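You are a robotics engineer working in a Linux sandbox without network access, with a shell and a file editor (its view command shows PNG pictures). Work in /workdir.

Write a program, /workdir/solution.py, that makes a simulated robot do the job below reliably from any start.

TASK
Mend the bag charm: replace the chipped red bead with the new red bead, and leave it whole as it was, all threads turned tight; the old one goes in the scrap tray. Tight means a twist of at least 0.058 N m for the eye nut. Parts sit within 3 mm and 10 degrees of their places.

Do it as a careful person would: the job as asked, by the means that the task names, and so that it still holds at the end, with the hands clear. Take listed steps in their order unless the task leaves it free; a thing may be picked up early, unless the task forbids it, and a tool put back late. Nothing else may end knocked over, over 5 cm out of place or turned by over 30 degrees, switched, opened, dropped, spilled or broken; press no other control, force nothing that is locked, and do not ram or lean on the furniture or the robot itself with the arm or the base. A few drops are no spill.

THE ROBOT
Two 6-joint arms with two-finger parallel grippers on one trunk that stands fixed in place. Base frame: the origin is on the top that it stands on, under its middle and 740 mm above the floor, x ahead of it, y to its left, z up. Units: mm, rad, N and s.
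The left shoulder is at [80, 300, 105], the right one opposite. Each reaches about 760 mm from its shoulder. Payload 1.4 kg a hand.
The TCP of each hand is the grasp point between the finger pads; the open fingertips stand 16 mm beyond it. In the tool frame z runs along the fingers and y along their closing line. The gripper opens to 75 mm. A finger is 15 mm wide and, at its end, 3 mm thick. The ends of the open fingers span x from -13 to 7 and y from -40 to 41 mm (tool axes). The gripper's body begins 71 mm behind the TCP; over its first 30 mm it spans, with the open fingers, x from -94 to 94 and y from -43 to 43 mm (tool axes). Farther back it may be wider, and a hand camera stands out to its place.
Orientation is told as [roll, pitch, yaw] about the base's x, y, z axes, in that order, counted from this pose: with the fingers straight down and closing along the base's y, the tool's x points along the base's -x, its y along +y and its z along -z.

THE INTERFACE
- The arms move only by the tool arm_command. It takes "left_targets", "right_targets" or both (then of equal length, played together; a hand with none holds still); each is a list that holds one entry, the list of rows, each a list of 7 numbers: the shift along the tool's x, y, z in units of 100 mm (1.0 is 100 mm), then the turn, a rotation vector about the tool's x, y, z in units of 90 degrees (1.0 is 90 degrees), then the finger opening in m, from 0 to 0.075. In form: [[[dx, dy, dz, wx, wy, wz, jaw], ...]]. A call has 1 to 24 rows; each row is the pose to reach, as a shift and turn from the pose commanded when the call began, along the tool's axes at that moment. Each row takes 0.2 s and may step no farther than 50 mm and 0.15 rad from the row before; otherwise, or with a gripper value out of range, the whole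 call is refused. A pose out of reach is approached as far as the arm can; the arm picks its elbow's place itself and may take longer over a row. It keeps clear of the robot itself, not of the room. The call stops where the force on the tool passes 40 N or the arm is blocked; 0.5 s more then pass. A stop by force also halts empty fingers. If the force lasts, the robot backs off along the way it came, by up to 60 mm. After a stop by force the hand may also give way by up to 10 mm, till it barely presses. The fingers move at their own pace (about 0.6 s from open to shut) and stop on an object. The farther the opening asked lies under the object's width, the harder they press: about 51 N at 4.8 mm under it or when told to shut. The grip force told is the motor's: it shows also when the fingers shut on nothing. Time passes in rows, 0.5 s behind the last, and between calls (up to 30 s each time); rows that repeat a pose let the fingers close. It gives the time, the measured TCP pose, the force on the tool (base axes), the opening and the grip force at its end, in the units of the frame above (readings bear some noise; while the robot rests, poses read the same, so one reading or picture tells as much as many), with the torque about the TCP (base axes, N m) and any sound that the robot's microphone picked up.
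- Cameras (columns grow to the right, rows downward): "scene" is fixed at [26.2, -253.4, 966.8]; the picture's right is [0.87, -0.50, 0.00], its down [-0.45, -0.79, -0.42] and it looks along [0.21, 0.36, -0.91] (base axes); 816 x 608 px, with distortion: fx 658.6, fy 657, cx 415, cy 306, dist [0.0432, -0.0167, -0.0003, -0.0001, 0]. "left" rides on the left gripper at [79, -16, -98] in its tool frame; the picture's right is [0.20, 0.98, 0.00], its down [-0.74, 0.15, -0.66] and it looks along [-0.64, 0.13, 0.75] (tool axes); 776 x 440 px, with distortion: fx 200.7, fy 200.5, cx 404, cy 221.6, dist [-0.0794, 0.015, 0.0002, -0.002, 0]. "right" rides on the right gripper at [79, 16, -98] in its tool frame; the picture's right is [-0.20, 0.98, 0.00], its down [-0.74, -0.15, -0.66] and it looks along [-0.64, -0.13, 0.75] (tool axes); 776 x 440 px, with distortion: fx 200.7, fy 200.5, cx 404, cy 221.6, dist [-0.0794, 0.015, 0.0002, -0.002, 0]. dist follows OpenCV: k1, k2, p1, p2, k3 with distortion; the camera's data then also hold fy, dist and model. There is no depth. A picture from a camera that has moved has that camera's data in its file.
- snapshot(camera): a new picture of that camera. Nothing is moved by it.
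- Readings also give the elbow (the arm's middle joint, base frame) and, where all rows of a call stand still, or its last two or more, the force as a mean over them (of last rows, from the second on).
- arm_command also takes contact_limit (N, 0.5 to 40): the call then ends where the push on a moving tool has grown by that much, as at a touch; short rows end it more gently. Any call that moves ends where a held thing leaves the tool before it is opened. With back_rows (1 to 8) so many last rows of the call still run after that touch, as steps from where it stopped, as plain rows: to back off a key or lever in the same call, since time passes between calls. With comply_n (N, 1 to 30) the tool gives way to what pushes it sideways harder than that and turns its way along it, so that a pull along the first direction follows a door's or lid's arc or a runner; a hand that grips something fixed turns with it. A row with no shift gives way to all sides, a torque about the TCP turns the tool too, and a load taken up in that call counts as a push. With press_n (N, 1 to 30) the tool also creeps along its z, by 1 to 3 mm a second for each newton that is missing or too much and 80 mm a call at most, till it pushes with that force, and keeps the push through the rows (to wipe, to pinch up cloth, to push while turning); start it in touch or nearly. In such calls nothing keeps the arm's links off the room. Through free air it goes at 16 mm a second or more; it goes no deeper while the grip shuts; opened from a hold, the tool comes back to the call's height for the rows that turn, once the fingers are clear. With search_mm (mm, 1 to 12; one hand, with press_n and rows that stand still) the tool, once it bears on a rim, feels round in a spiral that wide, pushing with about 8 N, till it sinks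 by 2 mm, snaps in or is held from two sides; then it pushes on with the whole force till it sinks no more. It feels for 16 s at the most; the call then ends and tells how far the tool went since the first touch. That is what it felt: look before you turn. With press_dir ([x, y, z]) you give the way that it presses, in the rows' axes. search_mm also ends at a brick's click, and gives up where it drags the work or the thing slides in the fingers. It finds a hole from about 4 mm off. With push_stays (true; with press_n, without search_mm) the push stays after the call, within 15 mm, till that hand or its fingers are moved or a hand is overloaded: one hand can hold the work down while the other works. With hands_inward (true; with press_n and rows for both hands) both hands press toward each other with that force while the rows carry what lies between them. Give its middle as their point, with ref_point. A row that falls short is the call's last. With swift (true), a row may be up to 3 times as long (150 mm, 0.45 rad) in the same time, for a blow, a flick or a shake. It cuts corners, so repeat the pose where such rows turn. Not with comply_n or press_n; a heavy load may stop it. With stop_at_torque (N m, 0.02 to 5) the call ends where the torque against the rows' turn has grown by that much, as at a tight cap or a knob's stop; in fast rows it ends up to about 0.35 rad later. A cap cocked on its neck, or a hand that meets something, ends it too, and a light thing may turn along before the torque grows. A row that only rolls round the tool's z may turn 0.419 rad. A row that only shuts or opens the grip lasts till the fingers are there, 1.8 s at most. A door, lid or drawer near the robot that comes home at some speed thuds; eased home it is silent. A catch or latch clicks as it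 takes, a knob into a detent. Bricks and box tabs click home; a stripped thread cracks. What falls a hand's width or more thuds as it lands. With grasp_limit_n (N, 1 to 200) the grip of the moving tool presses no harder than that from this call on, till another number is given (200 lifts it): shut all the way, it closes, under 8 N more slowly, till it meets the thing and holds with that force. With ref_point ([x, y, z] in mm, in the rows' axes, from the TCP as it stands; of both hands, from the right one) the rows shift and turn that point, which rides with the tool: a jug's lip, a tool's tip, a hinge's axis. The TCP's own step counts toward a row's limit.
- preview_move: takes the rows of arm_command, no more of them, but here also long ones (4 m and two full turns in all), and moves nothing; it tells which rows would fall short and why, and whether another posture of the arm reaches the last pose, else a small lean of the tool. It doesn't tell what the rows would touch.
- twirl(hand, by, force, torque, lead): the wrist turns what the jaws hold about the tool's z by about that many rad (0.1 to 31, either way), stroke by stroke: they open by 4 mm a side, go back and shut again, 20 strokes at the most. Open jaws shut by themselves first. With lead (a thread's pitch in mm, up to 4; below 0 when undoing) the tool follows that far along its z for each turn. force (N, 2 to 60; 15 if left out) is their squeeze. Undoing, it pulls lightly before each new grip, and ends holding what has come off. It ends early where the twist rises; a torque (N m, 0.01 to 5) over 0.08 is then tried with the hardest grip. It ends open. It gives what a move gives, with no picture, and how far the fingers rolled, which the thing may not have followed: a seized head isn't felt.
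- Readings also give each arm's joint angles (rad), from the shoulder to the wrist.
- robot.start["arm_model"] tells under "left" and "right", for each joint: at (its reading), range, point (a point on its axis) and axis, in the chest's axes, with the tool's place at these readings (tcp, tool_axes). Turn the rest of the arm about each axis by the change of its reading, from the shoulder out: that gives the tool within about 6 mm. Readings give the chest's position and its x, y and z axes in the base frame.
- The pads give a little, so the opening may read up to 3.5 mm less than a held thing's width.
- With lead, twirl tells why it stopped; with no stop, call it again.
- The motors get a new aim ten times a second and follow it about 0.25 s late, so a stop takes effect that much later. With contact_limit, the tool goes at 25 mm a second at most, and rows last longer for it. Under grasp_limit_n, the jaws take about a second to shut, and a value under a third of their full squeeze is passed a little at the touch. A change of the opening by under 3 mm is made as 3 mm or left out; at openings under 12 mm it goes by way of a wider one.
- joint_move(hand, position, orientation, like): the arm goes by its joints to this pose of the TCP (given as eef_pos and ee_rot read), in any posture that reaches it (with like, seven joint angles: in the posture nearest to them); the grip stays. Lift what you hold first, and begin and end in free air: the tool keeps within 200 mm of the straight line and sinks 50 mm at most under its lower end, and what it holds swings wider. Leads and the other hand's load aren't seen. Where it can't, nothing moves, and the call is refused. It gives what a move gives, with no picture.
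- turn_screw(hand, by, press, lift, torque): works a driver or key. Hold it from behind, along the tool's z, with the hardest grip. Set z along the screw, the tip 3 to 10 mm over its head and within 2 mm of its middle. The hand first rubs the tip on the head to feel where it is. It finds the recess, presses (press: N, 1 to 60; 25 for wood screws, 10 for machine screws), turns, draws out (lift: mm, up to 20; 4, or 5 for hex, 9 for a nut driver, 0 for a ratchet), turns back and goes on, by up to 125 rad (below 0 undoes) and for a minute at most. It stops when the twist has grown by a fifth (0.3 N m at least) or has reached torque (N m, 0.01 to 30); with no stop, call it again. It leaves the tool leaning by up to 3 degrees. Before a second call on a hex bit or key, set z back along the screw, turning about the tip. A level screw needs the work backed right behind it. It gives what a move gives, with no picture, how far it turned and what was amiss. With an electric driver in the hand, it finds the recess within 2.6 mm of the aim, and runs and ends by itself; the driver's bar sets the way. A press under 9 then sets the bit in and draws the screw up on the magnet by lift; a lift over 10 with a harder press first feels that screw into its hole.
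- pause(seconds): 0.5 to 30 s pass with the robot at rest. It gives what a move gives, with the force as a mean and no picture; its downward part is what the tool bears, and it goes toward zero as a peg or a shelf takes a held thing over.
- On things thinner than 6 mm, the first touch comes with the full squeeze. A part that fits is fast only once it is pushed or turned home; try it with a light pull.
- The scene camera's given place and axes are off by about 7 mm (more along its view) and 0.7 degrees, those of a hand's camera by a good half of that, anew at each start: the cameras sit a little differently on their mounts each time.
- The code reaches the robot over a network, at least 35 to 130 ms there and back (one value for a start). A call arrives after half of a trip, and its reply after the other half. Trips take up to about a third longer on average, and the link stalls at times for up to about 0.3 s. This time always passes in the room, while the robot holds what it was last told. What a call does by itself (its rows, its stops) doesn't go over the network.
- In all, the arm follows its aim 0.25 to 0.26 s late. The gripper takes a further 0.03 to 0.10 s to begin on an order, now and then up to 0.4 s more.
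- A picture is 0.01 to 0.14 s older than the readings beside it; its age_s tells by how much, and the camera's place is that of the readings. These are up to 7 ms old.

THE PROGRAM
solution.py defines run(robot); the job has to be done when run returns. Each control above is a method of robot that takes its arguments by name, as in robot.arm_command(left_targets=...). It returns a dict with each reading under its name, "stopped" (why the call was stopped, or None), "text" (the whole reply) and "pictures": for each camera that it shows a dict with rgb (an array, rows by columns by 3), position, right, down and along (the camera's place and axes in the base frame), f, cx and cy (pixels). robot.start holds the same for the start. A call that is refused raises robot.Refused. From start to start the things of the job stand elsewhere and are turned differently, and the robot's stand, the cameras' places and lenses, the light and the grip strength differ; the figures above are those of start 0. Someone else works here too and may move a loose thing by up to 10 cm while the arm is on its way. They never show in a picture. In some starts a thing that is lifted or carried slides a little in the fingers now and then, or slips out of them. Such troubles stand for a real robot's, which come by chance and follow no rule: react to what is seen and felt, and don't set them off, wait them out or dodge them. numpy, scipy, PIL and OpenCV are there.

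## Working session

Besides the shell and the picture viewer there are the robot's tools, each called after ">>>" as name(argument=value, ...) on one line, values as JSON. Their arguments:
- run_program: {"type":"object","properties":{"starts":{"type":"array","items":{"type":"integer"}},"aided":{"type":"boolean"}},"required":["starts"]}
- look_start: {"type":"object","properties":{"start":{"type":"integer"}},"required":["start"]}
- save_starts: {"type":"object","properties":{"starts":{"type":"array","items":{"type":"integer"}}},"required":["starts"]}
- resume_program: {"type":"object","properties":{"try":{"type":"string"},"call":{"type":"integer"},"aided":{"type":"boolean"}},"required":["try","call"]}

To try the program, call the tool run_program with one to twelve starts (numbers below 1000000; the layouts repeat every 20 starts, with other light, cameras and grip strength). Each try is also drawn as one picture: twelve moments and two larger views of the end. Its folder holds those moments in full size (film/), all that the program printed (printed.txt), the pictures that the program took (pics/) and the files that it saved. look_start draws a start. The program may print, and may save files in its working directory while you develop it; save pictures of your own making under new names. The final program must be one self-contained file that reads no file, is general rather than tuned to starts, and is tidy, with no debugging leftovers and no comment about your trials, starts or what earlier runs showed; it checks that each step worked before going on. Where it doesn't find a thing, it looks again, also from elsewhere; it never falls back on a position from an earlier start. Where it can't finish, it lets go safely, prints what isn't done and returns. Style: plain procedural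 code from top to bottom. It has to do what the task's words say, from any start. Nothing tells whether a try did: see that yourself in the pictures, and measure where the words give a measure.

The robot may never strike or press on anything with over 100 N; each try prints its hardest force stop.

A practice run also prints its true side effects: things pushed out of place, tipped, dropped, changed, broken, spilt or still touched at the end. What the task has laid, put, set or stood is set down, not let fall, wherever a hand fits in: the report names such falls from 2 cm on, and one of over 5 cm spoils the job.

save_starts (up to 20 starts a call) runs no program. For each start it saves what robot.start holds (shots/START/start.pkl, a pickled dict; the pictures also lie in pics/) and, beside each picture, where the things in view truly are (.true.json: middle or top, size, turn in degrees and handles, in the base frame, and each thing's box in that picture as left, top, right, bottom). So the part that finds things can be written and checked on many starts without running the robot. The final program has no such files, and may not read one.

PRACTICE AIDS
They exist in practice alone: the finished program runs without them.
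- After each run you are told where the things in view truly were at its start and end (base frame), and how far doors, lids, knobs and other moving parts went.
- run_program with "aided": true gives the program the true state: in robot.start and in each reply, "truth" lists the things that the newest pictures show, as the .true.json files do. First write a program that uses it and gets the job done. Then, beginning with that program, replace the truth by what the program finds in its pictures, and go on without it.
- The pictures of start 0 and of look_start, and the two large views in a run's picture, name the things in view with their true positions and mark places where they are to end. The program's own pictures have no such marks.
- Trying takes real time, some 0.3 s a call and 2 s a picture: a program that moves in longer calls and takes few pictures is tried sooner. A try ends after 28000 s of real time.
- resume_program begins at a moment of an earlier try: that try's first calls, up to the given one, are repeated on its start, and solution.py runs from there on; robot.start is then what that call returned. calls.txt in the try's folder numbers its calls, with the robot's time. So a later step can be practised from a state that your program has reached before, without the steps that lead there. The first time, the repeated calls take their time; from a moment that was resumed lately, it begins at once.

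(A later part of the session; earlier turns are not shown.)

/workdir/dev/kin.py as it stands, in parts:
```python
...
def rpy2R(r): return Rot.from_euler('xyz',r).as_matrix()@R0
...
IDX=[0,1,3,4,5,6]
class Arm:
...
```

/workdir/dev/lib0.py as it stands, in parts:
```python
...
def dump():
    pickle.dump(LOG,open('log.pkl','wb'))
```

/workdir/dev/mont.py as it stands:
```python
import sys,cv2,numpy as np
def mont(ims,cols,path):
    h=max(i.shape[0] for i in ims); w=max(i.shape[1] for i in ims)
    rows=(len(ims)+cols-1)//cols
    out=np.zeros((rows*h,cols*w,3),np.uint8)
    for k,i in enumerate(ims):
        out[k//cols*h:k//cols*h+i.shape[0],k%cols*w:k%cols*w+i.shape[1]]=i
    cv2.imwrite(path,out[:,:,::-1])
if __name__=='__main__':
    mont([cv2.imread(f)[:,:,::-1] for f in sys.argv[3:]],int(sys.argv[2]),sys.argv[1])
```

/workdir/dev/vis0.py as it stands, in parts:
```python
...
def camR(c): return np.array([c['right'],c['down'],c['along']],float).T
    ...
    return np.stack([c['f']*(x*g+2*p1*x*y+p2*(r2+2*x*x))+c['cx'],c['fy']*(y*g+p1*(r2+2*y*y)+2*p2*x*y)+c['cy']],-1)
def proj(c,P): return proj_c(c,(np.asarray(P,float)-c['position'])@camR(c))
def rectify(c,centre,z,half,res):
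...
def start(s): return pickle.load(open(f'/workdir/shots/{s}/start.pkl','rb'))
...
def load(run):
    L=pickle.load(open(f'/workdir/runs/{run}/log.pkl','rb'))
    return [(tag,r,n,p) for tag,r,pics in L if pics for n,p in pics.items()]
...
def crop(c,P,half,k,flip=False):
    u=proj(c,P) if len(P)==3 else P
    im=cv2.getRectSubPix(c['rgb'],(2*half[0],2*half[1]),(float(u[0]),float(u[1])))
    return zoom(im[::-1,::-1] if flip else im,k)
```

```bash
cd /workdir/dev; cat > trk.py <<'E'
import cv2, numpy as np
from scipy.spatial.transform import Rotation as Rot

def turn(w): return cv2.Rodrigues(np.asarray(w,float))[0]
def lathe(profile,n=36):
    a=np.arange(n)*2*np.pi/n
    return np.concatenate([np.c_[r*np.cos(a),r*np.sin(a),np.full(n,z)] for r,z in profile])
def bead(d,h):
    a=np.linspace(-1,1,11)*np.arcsin(h/d)
    return lathe(zip(d/2*np.cos(a),d/2*np.sin(a)))
def box(sx,sy,*zs): return np.array([[x,y,z] for x in(-sx/2,sx/2) for y in(-sy/2,sy/2) for z in zs],float)
def pixels(cam,X):
    x,y=X[...,0]/X[...,2],X[...,1]/X[...,2]
    k1,k2,p1,p2,k3=cam['dist']; r2=x*x+y*y; g=1+r2*(k1+r2*(k2+r2*k3))
    return np.stack([cam['f']*(x*g+2*p1*x*y+p2*(r2+2*x*x))+cam['cx'],cam['fy']*(y*g+p1*(r2+2*y*y)+2*p2*x*y)+cam['cy']],-1)
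def ramp(v,a,b): return np.clip((v-a)/(b-a),0,1)
def likeness(rgb,colour):
    r,g,b=rgb[...,0],rgb[...,1],rgb[...,2]; s=r+g+b+15
    if colour=='teal': return ramp((g-r)/s,0.0,0.04)
    if colour=='red': return ramp((r-g)/s,0.13,0.22)*ramp((g-b)/s,0.12,0.07)*ramp(r,40,70)
    if colour=='brass': return ramp((g-b)/s,0.12,0.17)*ramp((r-g)/s,0.26,0.2)
    if colour=='cream': return ramp((r-b)/s,0.17,0.13)*ramp((g-r)/s,0.02,0.0)*ramp(s,170,240)
    if colour=='steel': return ramp(abs(r-b)/s,0.09,0.05)*ramp(s,200,300)
    if colour=='dark': return ramp(np.maximum(r,g),95,70)*ramp(abs(r-g)/s,0.1,0.06)
    if colour=='brown': return ramp((r-g)/s,0.08,0.12)*ramp(r,150,120)
def prep(c):
    c=dict(c); c['img']=cv2.GaussianBlur(c['rgb'].astype(np.float32),(0,0),0.6)
    c['p']=np.array(c['position'],float); c['R']=Rot.from_matrix(np.array([c['right'],c['down'],c['along']],float).T).as_matrix()
    return c
def sample(img,uv):
    uv=uv.astype(np.float32)
    return cv2.remap(img,uv[...,0],uv[...,1],cv2.INTER_CUBIC,borderMode=cv2.BORDER_REPLICATE)
def rim_points(cam,bodies):
    """bodies far to near"""
    flat=[(X[:,:2]/np.maximum(X[:,2:],1)*cam['f']).astype(np.float32) for X,_ in bodies]
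    hulls=[cv2.convexHull(u,returnPoints=False)[:,0] for u in flat]
    out=[]
    for k,(X,colour) in enumerate(bodies):
        if colour is None or X[:,2].min()<20: continue
        i=hulls[k]; j=np.roll(i,-1); e=flat[k][j]-flat[k][i]; ln=np.linalg.norm(e,axis=1)+1e-9
        cum=np.r_[0,np.cumsum(ln)]; s=np.arange(0.5,cum[-1],max(1.0,cum[-1]/150)); m=np.searchsorted(cum,s)-1
        t=(s-cum[m])/ln[m]; u=flat[k][i[m]]+t[:,None]*e[m]
        ok=np.linalg.norm(u,axis=1)<2.0*cam['f']
        for o in range(k+1,len(bodies)):
            a=flat[o][hulls[o]]; d=np.roll(a,-1,0)-a; n=np.c_[d[:,1],-d[:,0]]; n/=np.linalg.norm(n,axis=1)[:,None]+1e-9
            ok&=(u@n.T-(a*n).sum(1)).max(1)>1.5
        i,j,t=i[m][ok],j[m][ok],t[ok]
        t=t*X[i,2]/(t*X[i,2]+(1-t)*X[j,2])
        P=X[i]+t[:,None]*(X[j]-X[i]); uv=pixels(cam,P)
        d=pixels(cam,P+0.01*(X[j]-X[i]))-uv; d/=np.linalg.norm(d,axis=1)[:,None]+1e-12
        h,w=cam['img'].shape[:2]
        ok=(uv[:,0]>3)&(uv[:,0]<w-4)&(uv[:,1]>3)&(uv[:,1]<h-4)
        if ok.any(): out.append((k,i[ok],j[ok],t[ok],uv[ok],np.c_[d[:,1],-d[:,0]][ok],colour))
    return out
def edge_scores(cam,uv,n,colour,reach):
    o=np.arange(-reach-2,reach+2.01,0.5)
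    line=uv[:,None]+o[None,:,None]*n[:,None]; side=np.c_[-n[:,1],n[:,0]][:,None]*0.7
    prof=(sample(cam['img'],line+side)+sample(cam['img'],line-side))/2
    step=np.linalg.norm(prof[:,6:-2]-prof[:,2:-6],axis=2)
    like=likeness(prof,colour)
    own=np.maximum(like[:,:-8],like[:,1:-7])*(1-0.8*np.minimum(like[:,8:],like[:,7:-1]))
    return o[4:-4],step,own
def fit(scene,x0,sigma,reaches,x=None,dbg=None):
    x0=np.array(x0,float); x=x0.copy() if x is None else np.array(x,float); sigma=np.array(sigma,float)
    for reach in reaches:
        views=scene(x); marks=[]
        for v,(cam,bodies) in enumerate(views):
            for k,i,j,t,uv,n,colour in rim_points(cam,bodies):
                o,step,own=edge_scores(cam,uv,n,colour,reach+0.5)
                peak=(step[:,1:-1]>=step[:,:-2])&(step[:,1:-1]>step[:,2:])
                sc=(step/(step+25)*own)[:,1:-1]*peak*np.exp(-0.3*(o[1:-1]/reach)**2)
                b=sc.argmax(1)+1; r=np.arange(len(b)); a0,a1,a2=step[r,b-1],step[r,b],step[r,b+1]
                off=o[b]+0.25*(a0-a2)/np.minimum(a0-2*a1+a2,-1e-6)
                w=sc[r,b-1]; w=np.where(w>0.15,w,0); off=np.where(w>0,off,0)
                marks.append((v,k,i,j,t,n,(uv*n).sum(1)+off,w,uv))
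        def offsets(views):
            out=[]
            for v,k,i,j,t,n,seen,w,_ in marks:
                X=views[v][1][k][0]
                out.append((pixels(views[v][0],X[i]+t[:,None]*(X[j]-X[i]))*n).sum(1)-seen)
            return np.concatenate(out)
        if not marks: return x,{},np.diag(sigma**2)
        r=offsets(views); w=np.concatenate([m[7] for m in marks])
        J=np.stack([(offsets(scene(x+np.eye(len(x))[k]*sigma[k]*1e-3))-r)*1e3 for k in range(len(x))],1)
        z=(x-x0)/sigma; dz=np.zeros(len(x))
        for scale in np.geomspace(reach,max(0.3,reach/5),8):
            ww=w/(1+((r+J@dz)/scale)**2)**2/0.5**2
            H=J.T@(J*ww[:,None])+np.eye(len(x)); dz=-np.linalg.solve(H,J.T@(ww*r)+z)
        x=x+dz*sigma; r=r+J@dz
    good=(w>0)&(abs(r)<0.8); share={}; a=0
    for m in marks:
        b=a+len(m[2]); share[m[0],m[1]]=(good[a:b].mean(),int(good[a:b].sum()))
        if dbg is not None: dbg.append((m[0],m[1],m[8]+m[5]*(m[6]-(m[8]*m[5]).sum(1))[:,None],m[7],r[a:b],m[5]))
        a=b
    return x,share,np.linalg.inv(H)*np.outer(sigma,sigma)
def best_shift(cam,bodies,span):
    rims=rim_points(cam,bodies)
    if not rims: return np.zeros(2),0
    g=np.arange(-span,span+1,1.0); sh=np.stack(np.meshgrid(g,g),-1).reshape(-1,2); total=np.zeros(len(sh)); cnt=0
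    for k,i,j,t,uv,n,colour in rims:
        like=cv2.GaussianBlur(likeness(cam['img'],colour),(0,0),1.0); uv,n=uv[::3],n[::3]
        total+=(sample(like,sh[:,None]+uv-2.5*n)-sample(like,sh[:,None]+uv+2.5*n)).sum(1); cnt+=len(uv)
    return sh[total.argmax()],total.max()/cnt
def draw(cam,dbg,k=4,v=0,pad=12):
    pts=np.concatenate([d[2] for d in dbg if d[0]==v]); lo=np.maximum(pts.min(0).astype(int)-pad,0); hi=pts.max(0).astype(int)+pad
    im=cv2.resize(np.ascontiguousarray(cam['rgb'][lo[1]:hi[1],lo[0]:hi[0]]),None,fx=k,fy=k,interpolation=cv2.INTER_CUBIC)
    for vv,_,uv,w,r,n in dbg:
        if vv!=v: continue
        for u,a,b in zip(uv,w,r):
            cv2.circle(im,tuple(np.round((u-lo+0.5)*k-0.5).astype(int)),1,(0,0,255) if a==0 else (0,255,0) if abs(b)<0.8 else (255,0,255),-1)
    return im
E
cat > t1.py <<'E'
from vis0 import *
from trk import *
import sys
G=dict(px=80,py=120,ph=6,bs=40,bh=34,br=4,bx=28,by=48,bz=7)
def holder(G):
    B=[(box(G['px'],G['py'],0,G['ph']),'teal')]
    B+=[(lathe([(G['br'],G['ph']),(G['br'],G['bz'])],16)+[x*G['bx'],y*G['by'],0],'steel') for x in(-1,1) for y in(-1,1)]
    B+=[(box(G['bs'],G['bs'],G['ph'],G['bh']-1),None),(box(G['bs'],G['bs'],G['bh']),'steel')]
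    B+=[(bead(21,18)+[0,0,50],'brown'),(bead(24,20)+[0,0,69],'teal'),(bead(18,9)+[0,0,83.5],'brass'),(bead(27,23)+[0,0,99.5],'red'),(bead(18,9)+[0,0,115.5],'brass'),(bead(21,16)+[0,0,128],'cream'),(lathe([(7.5,136),(7.5,149)]),'brass'),(bead(21,20)+[0,0,158],None)]
    return B
def locate(c,C,B,dbg=None):
    mid=C+[0,0,80]
    def bodies(R,p): return [((X+C-p)@R,col) for X,col in B]
    sh,sc=best_shift(c,[b for b in bodies(c['R'],c['p']) if b[1] in('teal','red')],30)
    u=pixels(c,(C+[0,0,30]-c['p'])@c['R'])
    a,b=[np.r_[cv2.undistortPoints(np.array([[q]]),np.array([[c['f'],0,c['cx']],[0,c['fy'],c['cy']],[0,0,1]]),c['dist'])[0,0],1] for q in (u,u+sh)]
    w=c['R']@np.cross(b/np.linalg.norm(b),a/np.linalg.norm(a))
    def scene(x): return [(c,bodies(turn(x[3:6])@c['R'],c['p']+x[:3]))]
    x,share,cov=fit(scene,np.zeros(6),[12]*3+[.06]*3,[8,5,3,2,1.5,1.5],x=np.r_[0,0,0,w],dbg=dbg)
    return x,share,cov,sc
if __name__=='__main__':
    ims=[]
    for run,C in [('004_start0',[205,100,0.]),('004_start9',[255,0,0.])]:
        C=np.array(C)
        for k,d in enumerate([d for d in load(run) if d[0]=='cal']):
            if k%6: continue
            c=prep(d[3]); dbg=[]
            x,share,cov,sc=locate(c,C,holder(G),dbg)
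            print(run,k,d[2],x[:3],np.degrees(x[3:]),'%.2f'%sc,np.array([v[0] for v in share.values()]).round(1))
            im=draw(c,dbg,3); s=min(1,520/im.shape[0],400/im.shape[1]); ims.append(cv2.resize(im,None,fx=s,fy=s,interpolation=cv2.INTER_AREA))
    mont(ims[::2][:8],4,'/tmp/a.png')
E
time python3 t1.py
```

```text
004_start0 0 left [5.03 3.19 2.43] [ 2.6  -0.16 -0.05] 0.63 [1.  0.8 1.  1.  0.9 0.4 0.6 0.  0.4 0.7 0.4 0.8]
004_start0 6 left [5.61 4.69 0.29] [ 2.68 -1.21  0.22] 0.53 [1.  0.6 1.  0.7 0.8 0.9 0.6 0.5 0.8 0.6 0.8 0.5 0.9]
004_start0 12 left [4.62 3.66 0.7 ] [ 2.85 -0.73 -0.17] 0.57 [1.  0.8 1.  0.7 0.8 0.9 0.7 0.5 0.6 0.5 0.7 0.4 0.8]
004_start0 18 left [2.26 2.21 8.68] [2.78 0.7  0.19] 0.49 [1.  1.  0.5 1.  0.5 1.  0.4 0.3 0.4 0.3 0.1 0.2 0.3]
004_start0 24 left [2.37 5.4  3.95] [1.99 0.83 0.21] 0.56 [1.  0.5 0.4 0.6 0.4 0.8 0.8 0.8 0.9 0.8 0.9 0.4 0.7]
004_start0 30 right [-14.2    8.01  -0.44] [ 2.48 -1.25  2.32] 0.52 [1.  0.9 0.3 0.6 0.9 0.8 0.4 0.9 0.7 0.9 0.6 1. ]
004_start0 36 right [-19.69   6.26   1.65] [ 2.42 -0.84  2.44] 0.59 [1.  0.7 0.3 0.5 0.6 0.9 0.7 0.9 0.9 0.8 0.9 0.4 1. ]
004_start0 42 right [-1.38  1.26  5.4 ] [ 2.51 -4.85  2.02] 0.47 [1.  0.5 0.6 0.4 0.3 0.9 0.6 0.  0.  0.  0.  0. ]
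004_start0 48 right [-4.38  3.85 -1.2 ] [ 3.98 -3.81  1.98] 0.29 [0.9 0.5 0.3 0.  0.2 0.2 0.3 0.  0.4 0.2 0.4 0.2]
004_start0 54 right [-7.46  3.37  1.49] [ 3.17 -3.46  1.97] 0.64 [0.9 0.3 0.1 0.5 0.  1.  1.  1.  0.8 0.9 0.3 0.6]
004_start9 0 left [ 0.    5.2  -5.78] [ 1.47 -0.47  0.28] 0.59 [1.  0.6 0.7 1.  0.6 0.4 0.8 0.6 0.8 0.6 0.8 0.7 1. ]
004_start9 6 left [-0.14  1.54 -3.12] [1.81 0.17 0.2 ] 0.63 [1.  0.6 1.  0.9 0.9 0.8 0.8 0.4 0.4 0.4 0.7 0.7 0.7]
004_start9 12 left [ 0.54  2.86 -2.69] [ 1.5  -0.17  0.2 ] 0.57 [1.  0.4 1.  0.6 0.9 0.8 0.8 0.4 0.8 0.7 0.7 0.7 0.9]
004_start9 18 left [-1.36  4.64  0.32] [1.87 1.04 0.4 ] 0.65 [0.9 0.1 0.3 0.5 0.1 0.8 0.9 0.9 0.4 0.4 0.2 0.4]
004_start9 24 left [ 0.03  4.72 -4.7 ] [ 1.86 -0.08  0.14] 0.60 [1.  0.4 0.5 0.6 0.2 0.8 0.8 1.  0.5 0.1 0.  0. ]
004_start9 30 right [-3.22  3.86 -4.33] [-0.1  -1.36 -0.96] 0.76 [1.  0.6 1.  0.7 1.  0.9 0.4 0.3 0.6 0.5 0.5 0.6 1. ]
004_start9 36 right [-4.17  5.08 -3.38] [ 0.12 -1.46 -1.31] 0.68 [0.8 1.  0.4 0.7 0.4 1.  0.5 0.7 0.7 0.6 0.8 0.7 0.8]
004_start9 42 right [-3.4   1.82 -1.76] [-0.06 -1.53 -0.92] 0.70 [1.  0.6 0.6 0.8 0.7 0.6 0.9 0.8 0.9 0.9 0.3 0.9]
004_start9 48 right [-2.69  6.51  8.33] [-2.32 -0.27 -1.99] 0.66 [0.1 0.  0.5 0.3 0.6 0.7 0.7 1.  0.6 0.5 0.1 0.6]
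004_start9 54 right [-5.79  3.5  -0.83] [ 0.21 -1.68 -1.1 ] 0.67 [0.9 0.6 1.  0.5 1.  0.6 0.8 0.9 0.5 0.6 0.1 0.7]
real	0m3.718s
user	0m3.476s
sys	0m0.344s
```

View /tmp/a.png

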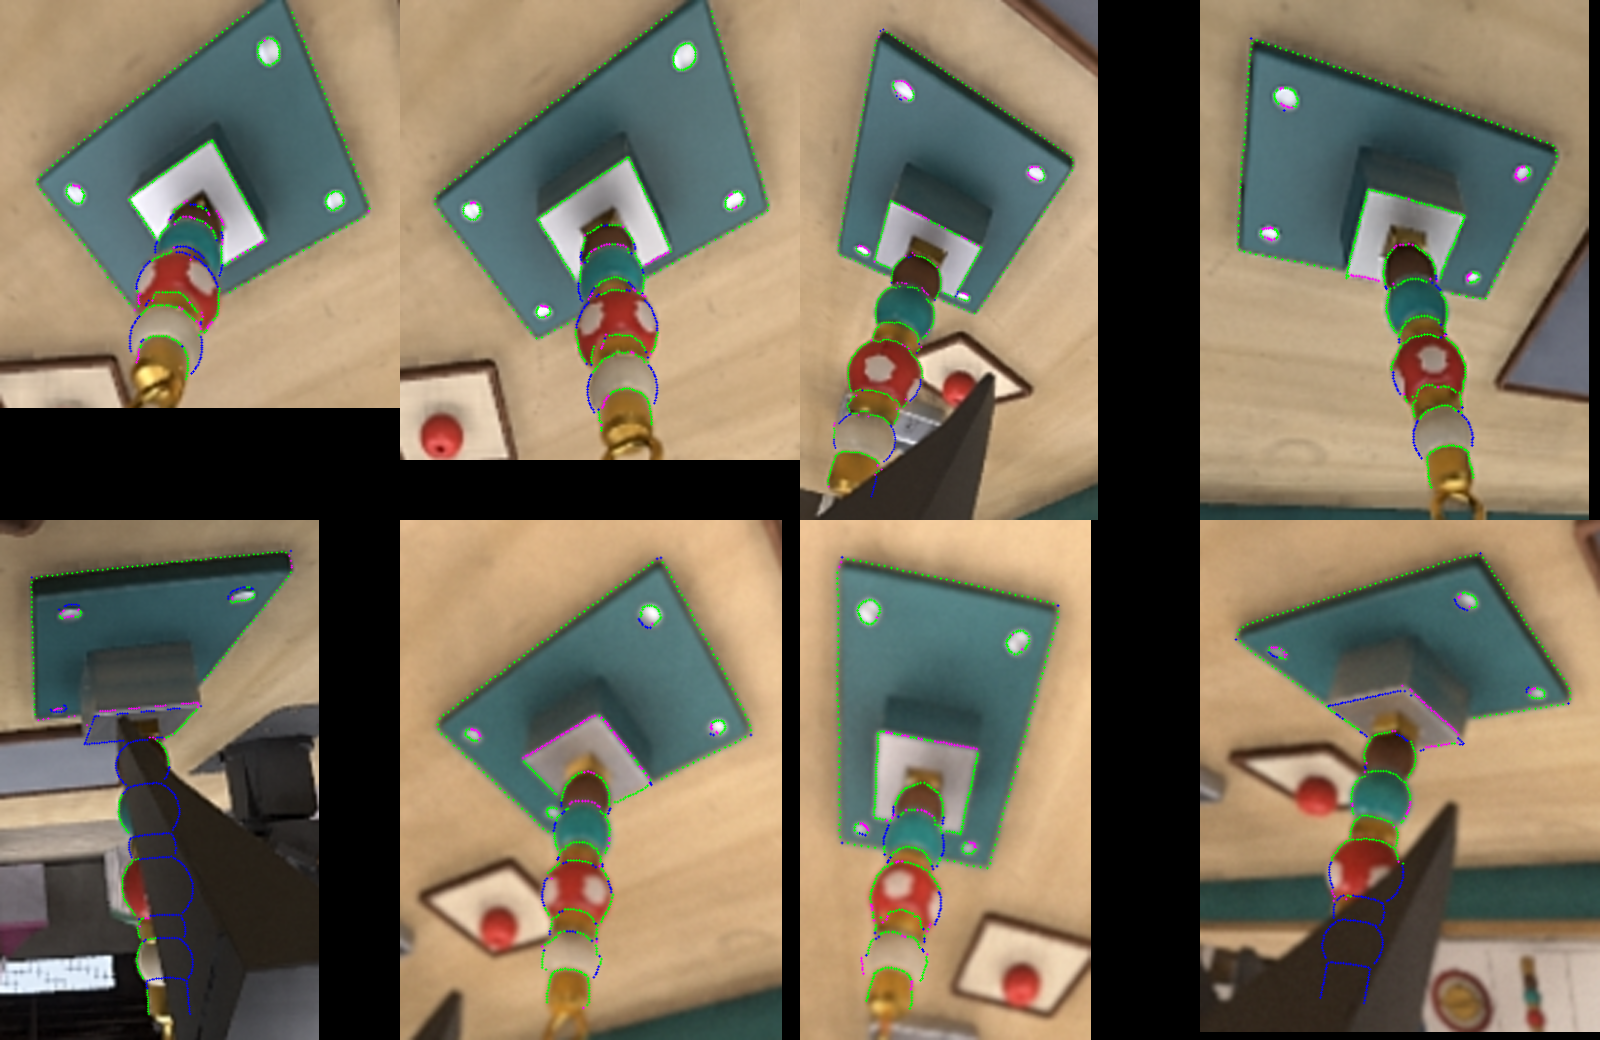

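```bash
cd /workdir/dev; cat > t2.py <<'E'
from t1 import *
from multiprocessing import Pool
G=dict(px=80,ph=6,bs=40,bh=35,br=4,bx=28,by=48,bz=7,dw=21,hw=18,zw=50,dt=24,ht=20,zt=69,ds=18,hs=9,zs=83.5,dr=27,hr=23,zr=99.5,zs2=115.5,dc=21,hc=16,zc=128,dn=15,zn=136)
def holder(G):
    B=[(box(G['px'],120,0,G['ph']),'teal')]
    B+=[(lathe([(G['br'],G['ph']),(G['br'],G['bz'])],16)+[x*G['bx'],y*G['by'],0],'steel') for x in(-1,1) for y in(-1,1)]
    B+=[(box(G['bs'],G['bs'],G['ph'],G['bh']-1),None),(box(G['bs'],G['bs'],G['bh']),'steel')]
    B+=[(bead(G['dw'],G['hw'])+[0,0,G['zw']],'brown'),(bead(G['dt'],G['ht'])+[0,0,G['zt']],'teal'),(bead(G['ds'],G['hs'])+[0,0,G['zs']],'brass'),(bead(G['dr'],G['hr'])+[0,0,G['zr']],'red'),(bead(G['ds'],G['hs'])+[0,0,G['zs2']],'brass'),(bead(G['dc'],G['hc'])+[0,0,G['zc']],'cream'),(lathe([(G['dn']/2,G['zn']),(G['dn']/2,149)]),'brass'),(bead(21,20)+[0,0,158],None)]
    return B
DATA=[(run,np.array(C),d) for run,C in [('004_start0',[205,100,0.]),('004_start9',[255,0,0.])] for d in load(run) if d[0]=='cal']
def one(a):
    k,g=a; run,C,d=DATA[k]; c=prep(d[3]); keys=list(G)
    x,share,cov,sc=locate(c,C,holder(dict(zip(keys,g))))
    if share[0,0][0]<0.8 or np.mean([v[0] for v in share.values()])<0.55: return None
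    def scene(x): return [(c,[((X+C-c['p']-x[:3])@(turn(x[3:6])@c['R']),col) for X,col in holder(dict(zip(keys,x[6:])))])]
    x2,share,cov=fit(scene,np.r_[np.zeros(6),g],[12]*3+[.06]*3+[0.5]*len(g),[1.5,1.5],x=np.r_[x,g])
    I=np.linalg.inv(cov[6:,6:]); return I-np.eye(len(g))/0.25,I@(x2[6:]-g),x
if __name__=='__main__':
    g=np.array(list(G.values()),float)
    with Pool(2) as P:
        for it in range(3):
            R=P.map(one,[(k,g) for k in range(len(DATA))]); ok=[r for r in R if r]
            g=g+np.linalg.solve(sum(r[0] for r in ok)+np.eye(len(g)),sum(r[1] for r in ok))
            print(len(ok),{k:round(float(v),2) for k,v in zip(G,g)})
    pickle.dump([(DATA[k][0],DATA[k][1],DATA[k][2][2],DATA[k][2][1],{a:b for a,b in DATA[k][2][3].items() if a!='rgb'},r[2]) for k,r in enumerate(R) if r],open('cal.pkl','wb'))
E
time OMP_NUM_THREADS=1 python3 t2.py
```

```text
82 {'px': 79.78, 'ph': 6.27, 'bs': 39.6, 'bh': 32.67, 'br': 3.56, 'bx': 28.03, 'by': 47.96, 'bz': 6.72, 'dw': 20.71, 'hw': 17.27, 'zw': 48.89, 'dt': 23.55, 'ht': 20.17, 'zt': 67.91, 'ds': 17.69, 'hs': 9.02, 'zs': 82.81, 'dr': 26.92, 'hr': 22.76, 'zr': 98.6, 'zs2': 114.85, 'dc': 21.14, 'hc': 15.5, 'zc': 127.24, 'dn': 14.77, 'zn': 135.63}
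94 {'px': 79.74, 'ph': 6.23, 'bs': 39.5, 'bh': 32.05, 'br': 3.51, 'bx': 28.03, 'by': 47.99, 'bz': 6.64, 'dw': 20.7, 'hw': 16.7, 'zw': 48.59, 'dt': 23.5, 'ht': 20.03, 'zt': 67.61, 'ds': 17.73, 'hs': 8.97, 'zs': 82.61, 'dr': 26.89, 'hr': 22.59, 'zr': 98.32, 'zs2': 114.68, 'dc': 21.14, 'hc': 15.12, 'zc': 127.01, 'dn': 14.82, 'zn': 135.43}
93 {'px': 79.72, 'ph': 6.22, 'bs': 39.48, 'bh': 31.96, 'br': 3.51, 'bx': 28.02, 'by': 48.0, 'bz': 6.59, 'dw': 20.69, 'hw': 16.45, 'zw': 48.51, 'dt': 23.49, 'ht': 19.89, 'zt': 67.53, 'ds': 17.71, 'hs': 8.94, 'zs': 82.55, 'dr': 26.87, 'hr': 22.48, 'zr': 98.26, 'zs2': 114.63, 'dc': 21.15, 'hc': 14.91, 'zc': 126.95, 'dn': 14.83, 'zn': 135.37}
real	0m44.491s
user	1m23.598s
sys	0m1.585s
```

```bash
cd /workdir/dev; cat > t3.py <<'E'
from vis0 import *
from kin import *
from trk import turn
CAL=pickle.load(open('cal.pkl','rb'))
def frames(A,q):
    R=np.eye(3);t=np.zeros(3);out=[]
    for i in range(6):
        out.append((R@A.pt[i]+t,R@A.ax[i]))
        Ri=turn(A.ax[i]*(q[i]-A.at[i])); t=t+R@(A.pt[i]-Ri@A.pt[i]); R=R@Ri
    return out,R@A.tcp+t,R@A.R
def grav(A,q):
    F,p,R=frames(A,q)
    m=[(1.2,(F[1][0]+F[2][0])/2,1),(1.0,(F[2][0]+F[3][0])/2,2),(.45,F[3][0],2),(.4,F[4][0],3),(.8,p+R@[-35,0,-110],5)]
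    return np.array([sum(np.cross(c-F[j][0],[0,0,-9.81e-3*mm])@F[j][1] for mm,c,l in m if l>=j) for j in range(6)])
for run,s in [('004_start0',0),('004_start9',9)]:
  for h in ['left','right']:
    A=Arm(start(s),h); D=[d for d in CAL if d[0]==run and d[2]==h]
    pre=[]
    for _,C,_,r,c,x in D:
        q=np.array(r[h+'_joint angles'])[IDX]; F,p,R=frames(A,q); pr=np.array(r[h+'_eef_pos']); Rr=rpy2R(r[h+'_ee_rot'])
        Rc=Rot.from_matrix(camR(c)).as_matrix()
        pre.append((q,F,grav(A,q),c['position'],Rc,x,Rr,pr,p))
    print(run,h,len(D),'fk-vs-read',np.abs([p[7]-p[8] for p in pre]).max(0))
    for mode in ['off','off+comp','off+comp+lash']:
        def res(z,raw=False):
            o=[]
            for q,F,g,pc,Rc,x,Rr,pr,_ in pre:
                dq=np.radians(z[:6]+(z[12:18]*g if 'comp' in mode else 0)+(z[18:24]*np.tanh(g/0.03) if 'lash' in mode else 0))
                R=np.eye(3);t=np.zeros(3)
                for (pt,ax),a in zip(F,dq):
                    Ri=turn(ax*a); t=t+R@(pt-Ri@pt); R=R@Ri
                pm=R@(pc+Rr@z[6:9])+t; Rm=R@turn(Rr@np.radians(z[9:12]))@Rc
                Ro=turn(x[3:])@Rc; 
                # error of a point 130 mm ahead of the camera
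                e=(pc+x[:3]+Ro[:,2]*130)-(pm+Rm[:,2]*130)
                o.append(np.r_[e,np.degrees(Rot.from_matrix(Ro@Rm.T).as_rotvec())])
            o=np.array(o)
            if raw: return o
            return np.r_[(o/[.7,.7,.7,.25,.25,.25]).ravel(),z[:6]/3,z[6:9]/3,z[9:12]/.4,z[12:18]/1,z[18:]/1]
        z=least_squares(res,np.zeros(24),loss='soft_l1').x; o=res(z,True)
        print('  ',mode,'mad',1.48*np.median(abs(o),0),'max',abs(o).max(0),'\n       off',z[:6],'cam',z[6:12],'comp',z[12:18],'lash',z[18:])
E
python3 t3.py
```

```text
004_start0 left 29 fk-vs-read [0.48 0.62 0.59]
   off mad [0.69 1.92 1.52 0.22 0.13 0.16] max [1.59 4.49 2.82 0.46 0.34 0.29] 
       off [ 0.08  1.24 -1.52  2.48  1.68 -0.64] cam [-0.23  1.63  3.54 -0.29 -0.37 -0.03] comp [0. 0. 0. 0. 0. 0.] lash [0. 0. 0. 0. 0. 0.]
   off+comp mad [0.47 1.4  1.   0.22 0.19 0.16] max [1.8  4.24 2.46 0.38 0.3  0.3 ] 
       off [ 0.15  1.34  1.87  1.44  1.79 -0.58] cam [-0.58  1.84  3.01 -0.21 -0.5  -0.03] comp [-0.   -0.05 -0.56  1.75  0.53 -0.01] lash [0. 0. 0. 0. 0. 0.]
   off+comp+lash mad [0.54 1.34 0.99 0.21 0.19 0.15] max [1.74 4.67 2.42 0.38 0.36 0.31] 
       off [ 0.14  1.18  1.8   1.2   1.8  -0.57] cam [-0.46  1.83  2.51 -0.2  -0.37 -0.04] comp [-0.   -0.05 -0.57  1.67  1.48 -0.  ] lash [-0.    0.12  0.17  0.12 -0.22 -0.01]
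004_start0 right 20 fk-vs-read [0.75 0.47 0.61]
   off mad [1.3  1.21 1.81 0.2  0.27 0.12] max [3.09 7.44 6.25 1.17 0.66 0.38] 
       off [ 2.28 -0.45  1.36 -4.21 -0.81 -0.36] cam [ 3.85  4.2  -6.58  1.56 -0.24 -0.06] comp [0. 0. 0. 0. 0. 0.] lash [0. 0. 0. 0. 0. 0.]
   off+comp mad [0.93 1.49 1.87 0.17 0.16 0.12] max [2.51 6.37 2.57 2.09 0.53 0.37] 
       off [ 2.27 -2.84 -0.71 -4.09 -0.79 -0.34] cam [ 3.42  4.13 -6.05  1.49 -0.13 -0.06] comp [-0.    0.28  0.42 -0.42  0.38  0.04] lash [0. 0. 0. 0. 0. 0.]
   off+comp+lash mad [0.91 1.48 1.86 0.17 0.15 0.12] max [2.47 6.35 2.58 2.11 0.52 0.33] 
       off [ 2.27 -2.64 -0.67 -3.82 -0.79 -0.34] cam [ 3.46  4.14 -6.12  1.49 -0.1  -0.06] comp [ 0.    0.29  0.43 -0.48  0.37  0.01] lash [ 0.   -0.23 -0.07 -0.27 -0.02  0.35]
004_start9 left 22 fk-vs-read [0.53 0.71 0.92]
   off mad [1.07 0.96 1.41 0.26 0.14 0.18] max [2.18 1.77 1.93 0.68 0.38 0.55] 
       off [ 0.27  0.56 -0.25  0.77  0.93 -0.03] cam [ 3.64  1.81  4.2  -0.32 -0.05 -0.07] comp [0. 0. 0. 0. 0. 0.] lash [0. 0. 0. 0. 0. 0.]
   off+comp mad [1.13 0.98 1.24 0.31 0.19 0.17] max [1.86 1.53 1.93 0.66 0.44 0.54] 
       off [ 0.27  0.65  0.69  0.41  0.93 -0.03] cam [ 3.7   1.84  4.76 -0.33 -0.11 -0.07] comp [-0.   -0.01 -0.19  0.96  0.41 -0.07] lash [0. 0. 0. 0. 0. 0.]
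   off+comp+lash mad [1.11 0.92 1.26 0.31 0.18 0.18] max [2.03 1.34 1.91 0.59 0.4  0.54] 
       off [ 0.26  0.56  0.68  0.29  0.92 -0.01] cam [ 3.73  1.83  4.58 -0.33 -0.04 -0.07] comp [ 0.   -0.01 -0.19  0.98  0.39 -0.02] lash [ 0.    0.06  0.07  0.03 -0.03 -0.93]
004_start9 right 22 fk-vs-read [0.46 0.64 0.39]
   off mad [1.53 1.33 1.14 0.33 0.22 0.1 ] max [3.51 3.22 3.64 0.64 0.68 0.31] 
       off [ 1.18 -0.34  1.26 -1.48  0.93  1.73] cam [ 0.89 -1.39 -1.13  0.91 -0.69  0.07] comp [0. 0. 0. 0. 0. 0.] lash [0. 0. 0. 0. 0. 0.]
   off+comp mad [1.18 1.11 0.73 0.25 0.25 0.11] max [2.85 3.13 2.19 0.4  0.45 0.31] 
       off [ 1.17 -1.46  4.54 -2.34  0.99  1.73] cam [-0.09 -1.36 -1.76  0.83 -0.48  0.07] comp [ 0.    0.12 -0.48  0.92 -0.25 -0.03] lash [0. 0. 0. 0. 0. 0.]
   off+comp+lash mad [1.04 1.16 0.74 0.24 0.27 0.1 ] max [2.86 3.08 2.18 0.42 0.42 0.32] 
       off [ 1.17 -1.32  4.21 -2.04  0.97  1.72] cam [-0.35 -1.35 -1.49  0.84 -0.62  0.07] comp [-0.    0.12 -0.48  0.94 -0.48 -0.01] lash [-0.   -0.14  0.28 -0.19  0.14 -0.25]
```

```bash
cd /workdir/dev; python3 - <<'E'
s=open('t3.py').read()
s=s.replace("['off','off+comp','off+comp+lash']","['off+comp+base','off+comp+base+geo']")
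s=s.replace("                pm=R@(pc+Rr@z[6:9])+t;","""                if 'geo' in mode:
                    t=t+z[27]*(F[2][0]-F[1][0])/264+z[28]*(F[3][0]-F[2][0])/252+z[29]*F[1][1]
                    Rb=turn(np.radians([z[30],z[31],0])); R=Rb@R; t=Rb@(t-F[0][0])+F[0][0]
                t=t+z[24:27]
                pm=R@(pc+Rr@z[6:9])+t;""")
s=s.replace("z[18:]/1]","z[18:24]/1,z[24:30]/5,z[30:]/1]").replace("np.zeros(24)","np.zeros(32)").replace("'lash',z[18:])","'base',z[24:])")
s+="""    if run=='004_start0' and h=='left':
        for p,e in zip(pre,o): print(p[7].round(),np.degrees(p[0]).round(),e)
"""
open('t3b.py','w').write(s)
E
python3 t3b.py
```

```text
004_start0 left 29 fk-vs-read [0.48 0.62 0.59]
   off+comp+base mad [0.47 0.7  0.99 0.25 0.21 0.17] max [1.25 1.82 2.37 0.48 0.28 0.3 ] 
       off [ 0.61  0.65  2.97  1.68  1.72 -0.1 ] cam [-0.61 -0.15 -2.94 -0.43 -0.47  0.01] comp [ 0.   -0.02 -0.61  0.86  0.69 -0.  ] base [ 6.11 -0.93 -3.65  0.    0.    0.    0.    0.  ]
   off+comp+base+geo mad [0.44 0.53 0.44 0.12 0.15 0.17] max [1.33 1.58 1.56 0.53 0.31 0.27] 
       off [ 0.21  0.66 -1.56  2.02  1.34 -0.25] cam [-0.56  0.5  -2.02  0.03 -0.32 -0.01] comp [ 0.    0.03  0.21  0.15  1.2  -0.  ] base [ 8.85 -0.59 -3.2   0.27 -1.37 -0.97  0.24 -0.81]
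[230. 122. 212.] [47. -8. 91. 81. 93.  7.] [ 1.33  0.36  0.57 -0.08  0.1   0.01]
[212. 146. 231.] [ 44. -21.  98.  78.  82. -24.] [-0.27  0.48 -0.41 -0.08  0.02 -0.1 ]
[183. 110. 226.] [ 57. -14.  93.  81.  89.  -4.] [ 0.3   0.64 -0.08 -0.15 -0.06  0.21]
[184. 113. 225.] [ 57. -14.  94.  81.  89.  -4.] [-0.48 -0.36 -0.32 -0.15 -0.04 -0.13]
[258. 148. 222.] [ 35.  -5.  86.  85.  81. -22.] [-0.07 -0.42  0.36  0.02 -0.07 -0.01]
[171. 124. 229.] [ 58. -14.  92.  86.  92.   7.] [ 0.48  0.15 -0.72 -0.13  0.04  0.05]
[147.  77. 204.] [ 69. -19. 103.  70.  92.   6.] [ 0.11  0.27 -0.1  -0.02 -0.17  0.16]
[148.  77. 203.] [ 69. -19. 103.  70.  92.   5.] [-0.92 -0.47 -0.1  -0.03 -0.15 -0.11]
[148.  90. 230.] [ 77. -14.  93.  87. 116.  63.] [0.07 0.24 0.12 0.08 0.06 0.01]
[186.  91. 204.] [59. -7. 92. 80. 89. -7.] [-0.06 -0.55 -0.52  0.01 -0.04 -0.16]
[152.  87. 225.] [ 69. -14.  94.  79.  91. -10.] [ 0.58 -0.28 -0.05 -0.05 -0.02  0.2 ]
[161.  90. 228.] [ 67. -14.  93.  79.  90. -12.] [-0.82 -0.47  0.2  -0.05 -0.13 -0.13]
[184.  75. 202.] [ 62. -10.  96.  74.  96.  17.] [-0.55 -0.41  0.02  0.07  0.15 -0.21]
[310. 248. 119.] [  4. -16. 121.  55.  68. -47.] [-0.22 -0.64  0.3   0.15  0.04 -0.11]
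[215. 177.  83.] [ 26. -35. 141.  49.  65. -46.] [ 0.89  0.07 -0.31  0.3  -0.12  0.19]
[219. 175.  79.] [ 26. -33. 141.  48.  65. -46.] [ 0.52  0.22 -0.47  0.09 -0.16  0.27]
[279. 274. 135.] [ -8. -21. 121.  66.  58. -61.] [ 0.07 -0.17  0.09  0.02 -0.06 -0.06]
[296. 245. 126.] [  6. -24. 126.  52.  71. -36.] [0.19 0.73 0.06 0.18 0.11 0.11]
[225. 206. 144.] [ 28. -25. 119.  70.  78. -43.] [-0.28  0.57  0.05 -0.25  0.04  0.23]
[228. 211. 144.] [ 27. -25. 119.  71.  78. -45.] [-0.76 -0.26 -0.69 -0.3  -0.28 -0.03]
[276. 244.  95.] [ 18. -16. 124.  56.  94.  -3.] [-0.24 -0.81  1.56  0.53  0.25  0.04]
[255. 178.  87.] [ 25. -19. 129.  51.  72. -35.] [-0.76 -0.1   0.24  0.08  0.05  0.06]
[322. 308. 143.] [ -6. -15. 114.  60.  73. -47.] [-0.29 -0.18  0.47 -0.01  0.31 -0.16]
[324. 312. 143.] [ -6. -15. 114.  60.  73. -48.] [ 0.35 -0.28 -0.12  0.01  0.06 -0.14]
[262. 177. 142.] [ 25. -22. 120.  58.  72. -36.] [ 0.28  1.58  0.4  -0.21  0.18  0.18]
[283. 176. 152.] [ 25. -12. 109.  64.  79. -19.] [-0.09  0.29  0.01 -0.13  0.01 -0.04]
[270. 175. 116.] [ 18. -18. 124.  58.  58. -65.] [-0.03 -0.3   0.55 -0.08  0.17 -0.2 ]
[270. 174. 114.] [ 18. -18. 125.  57.  58. -65.] [ 0.43  0.3  -0.45 -0.12  0.13  0.03]
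[307. 207. 108.] [ 19. -18. 126.  45.  81. -25.] [ 0.5   0.73 -0.08  0.04  0.2  -0.02]
004_start0 right 20 fk-vs-read [0.75 0.47 0.61]
   off+comp+base mad [1.   0.52 1.11 0.2  0.13 0.11] max [2.38 1.48 1.94 1.09 0.24 0.37] 
       off [-0.09  0.95 -1.17 -4.11 -0.95 -2.44] cam [ 2.03  0.08 -3.68  0.45 -0.09 -0.02] comp [-0.    0.04  0.08  0.2   0.27  0.01] base [-21.52  -3.49   1.53   0.     0.     0.     0.     0.  ]
   off+comp+base+geo mad [0.83 0.42 0.77 0.15 0.08 0.11] max [2.03 1.03 1.08 1.17 0.21 0.42] 
       off [-0.71  1.01 -1.4  -4.18 -1.63 -2.57] cam [ 1.58  0.04 -3.03  0.1  -0.   -0.02] comp [-0.    0.06  0.21  0.02  0.44  0.01] base [-19.03  -4.86   1.29   0.14   1.51   2.69   0.25  -1.01]
004_start9 left 22 fk-vs-read [0.53 0.71 0.92]
   off+comp+base mad [0.52 0.59 1.28 0.26 0.18 0.18] max [1.67 1.65 1.74 0.77 0.39 0.53] 
       off [ 0.76  0.04 -0.28  0.89  0.86  0.45] cam [ 2.78  0.53  1.39 -0.6  -0.15 -0.03] comp [-0.    0.03  0.01  0.53  0.4  -0.06] base [ 4.78  0.62 -4.23  0.    0.    0.    0.    0.  ]
   off+comp+base+geo mad [0.39 0.51 0.39 0.15 0.05 0.17] max [0.85 1.24 1.03 0.37 0.29 0.34] 
       off [ 0.15  0.38 -0.6   0.69  0.31  0.18] cam [ 3.    0.77  4.51 -0.1   0.03 -0.04] comp [-0.    0.08  0.16  0.62  1.66 -0.02] base [ 6.5   1.15 -1.84  0.38  1.11 -1.6  -0.4  -1.39]
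004_start9 right 22 fk-vs-read [0.46 0.64 0.39]
   off+comp+base mad [0.64 0.39 0.69 0.21 0.24 0.11] max [2.2  1.55 1.81 0.59 0.45 0.3 ] 
       off [ 0.49 -0.17  2.96 -2.06  1.03  1.1 ] cam [-0.93 -2.36 -0.79  0.54 -0.39  0.08] comp [-0.    0.04 -0.4   0.74 -0.46 -0.02] base [-6.84 -0.96 -0.44  0.    0.    0.    0.    0.  ]
   off+comp+base+geo mad [0.49 0.35 0.49 0.17 0.15 0.12] max [1.4  1.45 1.26 0.23 0.25 0.28] 
       off [ 0.12  0.42  1.44 -1.74  0.52  0.99] cam [-1.3  -2.31 -0.51  0.27 -0.24  0.08] comp [-0.    0.07 -0.11  0.47  0.2  -0.03] base [-3.64 -1.27 -3.37  1.48  0.37  1.39  0.49 -1.3 ]
```

```bash
cd /workdir/dev; cat > t4.py <<'E'
from vis0 import *
from kin import *
from trk import *
ims=[]
for s in [0,1,3,9,13]:
  st=start(s)
  for h in ['left']:
    c=prep(st['pictures'][h]); R=rpy2R(st[h+'_ee_rot']); p=np.array(st[h+'_eef_pos'])
    for sg in(-1,1):
        u=pixels(c,(p+R@[0,sg*37.5,8]-c['p'])@c['R']); u0=np.array([344,190.]) if sg<0 else np.array([464,208.])
        im=crop(c,u0,(20,26),7).copy()
        for x,z in [(0,16),(0,0),(-10,0),(7,0)]:
            q=(pixels(c,(p+R@[x,sg*37.5,z]-c['p'])@c['R'])-u0+[20,26])*7
            cv2.circle(im,tuple(q.astype(int)),3,(255,0,255),-1)
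        ims.append(im)
mont(ims[::2]+ims[1::2],5,'/tmp/a.png')
E
python3 t4.py
```

```text
(no output)
```

View /tmp/a.png

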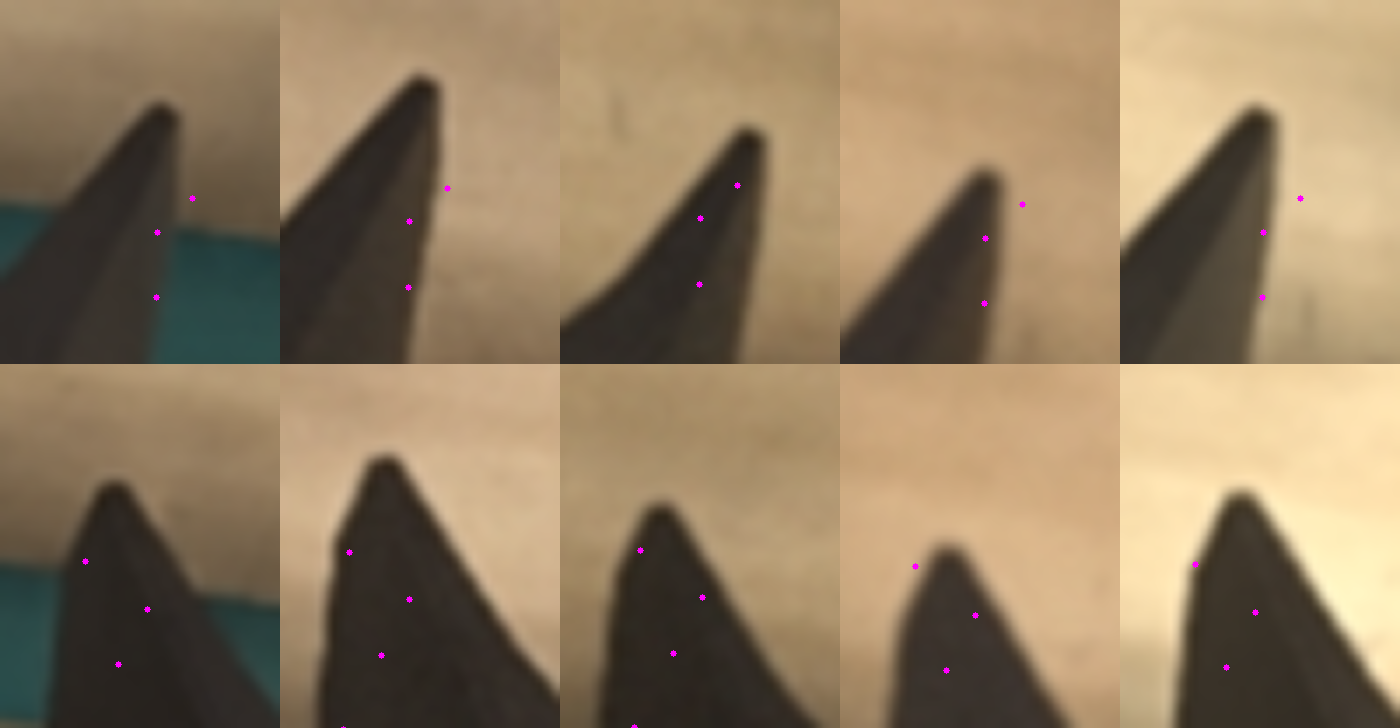

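```bash
cd /workdir/dev; cat > t5.py <<'E'
from vis0 import *
from kin import *
from trk import *
CAL=pickle.load(open('cal.pkl','rb'))
def frames(A,q):
    R=np.eye(3);t=np.zeros(3);out=[]
    for i in range(6):
        out.append((R@A.pt[i]+t,R@A.ax[i]))
        Ri=turn(A.ax[i]*(q[i]-A.at[i])); t=t+R@(A.pt[i]-Ri@A.pt[i]); R=R@Ri
    return out,R@A.tcp+t,R@A.R
def design(A,r,h,P):
    F,_,_=frames(A,np.array(r[h+'_joint angles'])[IDX])
    ax=[a for _,a in F]+list(np.eye(3)); pt=[p for p,_ in F]+[np.array([255,50,100])]*3
    return np.c_[np.array([np.r_[np.cross(a,P-p),a] for a,p in zip(ax,pt)]).T,np.eye(6)[:,:3]]
ims=[]
for run,s in [('004_start0',0),('004_start9',9)]:
  Z={};AA={}
  for h in ['left','right']:
    A=AA[h]=Arm(start(s),h); D=[d for d in CAL if d[0]==run and d[2]==h]; M=[];y=[]
    for _,C,_,r,c,x in D:
        Rr=rpy2R(r[h+'_ee_rot']); W=1/np.r_[.7,.7,.7,.004,.004,.004]
        M.append(np.c_[design(A,r,h,c['position']),np.r_[Rr,np.zeros((3,3))]]*W[:,None]); y.append(x*W)
    sig=np.r_[[.035]*6,[.02]*3,[12]*3,[2.5]*3]; M=np.vstack(M); y=np.concatenate(y)
    z=Z[h]=np.linalg.solve(M.T@M+np.diag(sig**-2),M.T@y); print(h,np.degrees(z[:9]),z[9:],(M@z-y).reshape(-1,6).std(0))
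  _,r,n,c=[d for d in load(run) if d[0]=='side'][0]; c=prep(c)
  e=design(AA['right'],r,'right',c['p'])@Z['right'][:12]; c['p']=c['p']+e[:3]+rpy2R(r['right_ee_rot'])@Z['right'][12:]; c['R']=turn(e[3:])@c['R']
  p=np.array(r['left_eef_pos']); e=design(AA['left'],r,'left',p)@Z['left'][:12]; p=p+e[:3]; R=turn(e[3:])@rpy2R(r['left_ee_rot'])
  print('cam in left tool',R.T@(c['p']-p))
  X,Zz=np.meshgrid(np.arange(-40,40,.125),np.arange(-50,30,.125))
  im=sample(c['img'],pixels(c,(p+np.stack([X,X*0-6,Zz],-1)@R.T-c['p'])@c['R'])); im=(255*(im.clip(0,255)/255)**.6).astype(np.uint8)
  im[::80,::2]=(255,0,0); im[::2,::80]=(255,0,0); im[400]=(0,255,0); im[:,320]=(0,255,0); ims.append(im)
mont(ims,2,'/tmp/a.png')
E
python3 t5.py
```

```text
left [ 0.12  0.48 -0.2   2.01  1.4  -0.07  0.14 -0.82 -0.27] [ 6.71 -1.32 -2.1  -1.41  0.13 -3.08] [0.78 0.8  1.05 0.84 0.65 0.64]
right [ 0.18  1.49 -0.5  -4.11 -1.32 -2.56  0.13 -0.9  -0.74] [-17.45  -5.55   4.82   1.38  -0.86  -4.04] [1.31 0.89 1.36 1.21 0.55 0.67]
cam in left tool [ -53.82 -136.44  -31.24]
left [ 0.06  0.68  0.3   0.83  0.35  0.33 -0.05 -1.18 -0.17] [3.67 0.22 1.   1.8  1.45 1.81] [0.94 1.23 0.83 0.79 0.88 0.78]
right [ 0.21  0.99  0.63 -1.67  0.48  1.09  0.39 -1.5  -0.16] [-5.21 -1.95  3.61 -2.23 -3.   -2.17] [0.83 1.25 0.77 1.01 0.69 0.58]
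cam in left tool [ -53.33 -132.66  -26.43]
```

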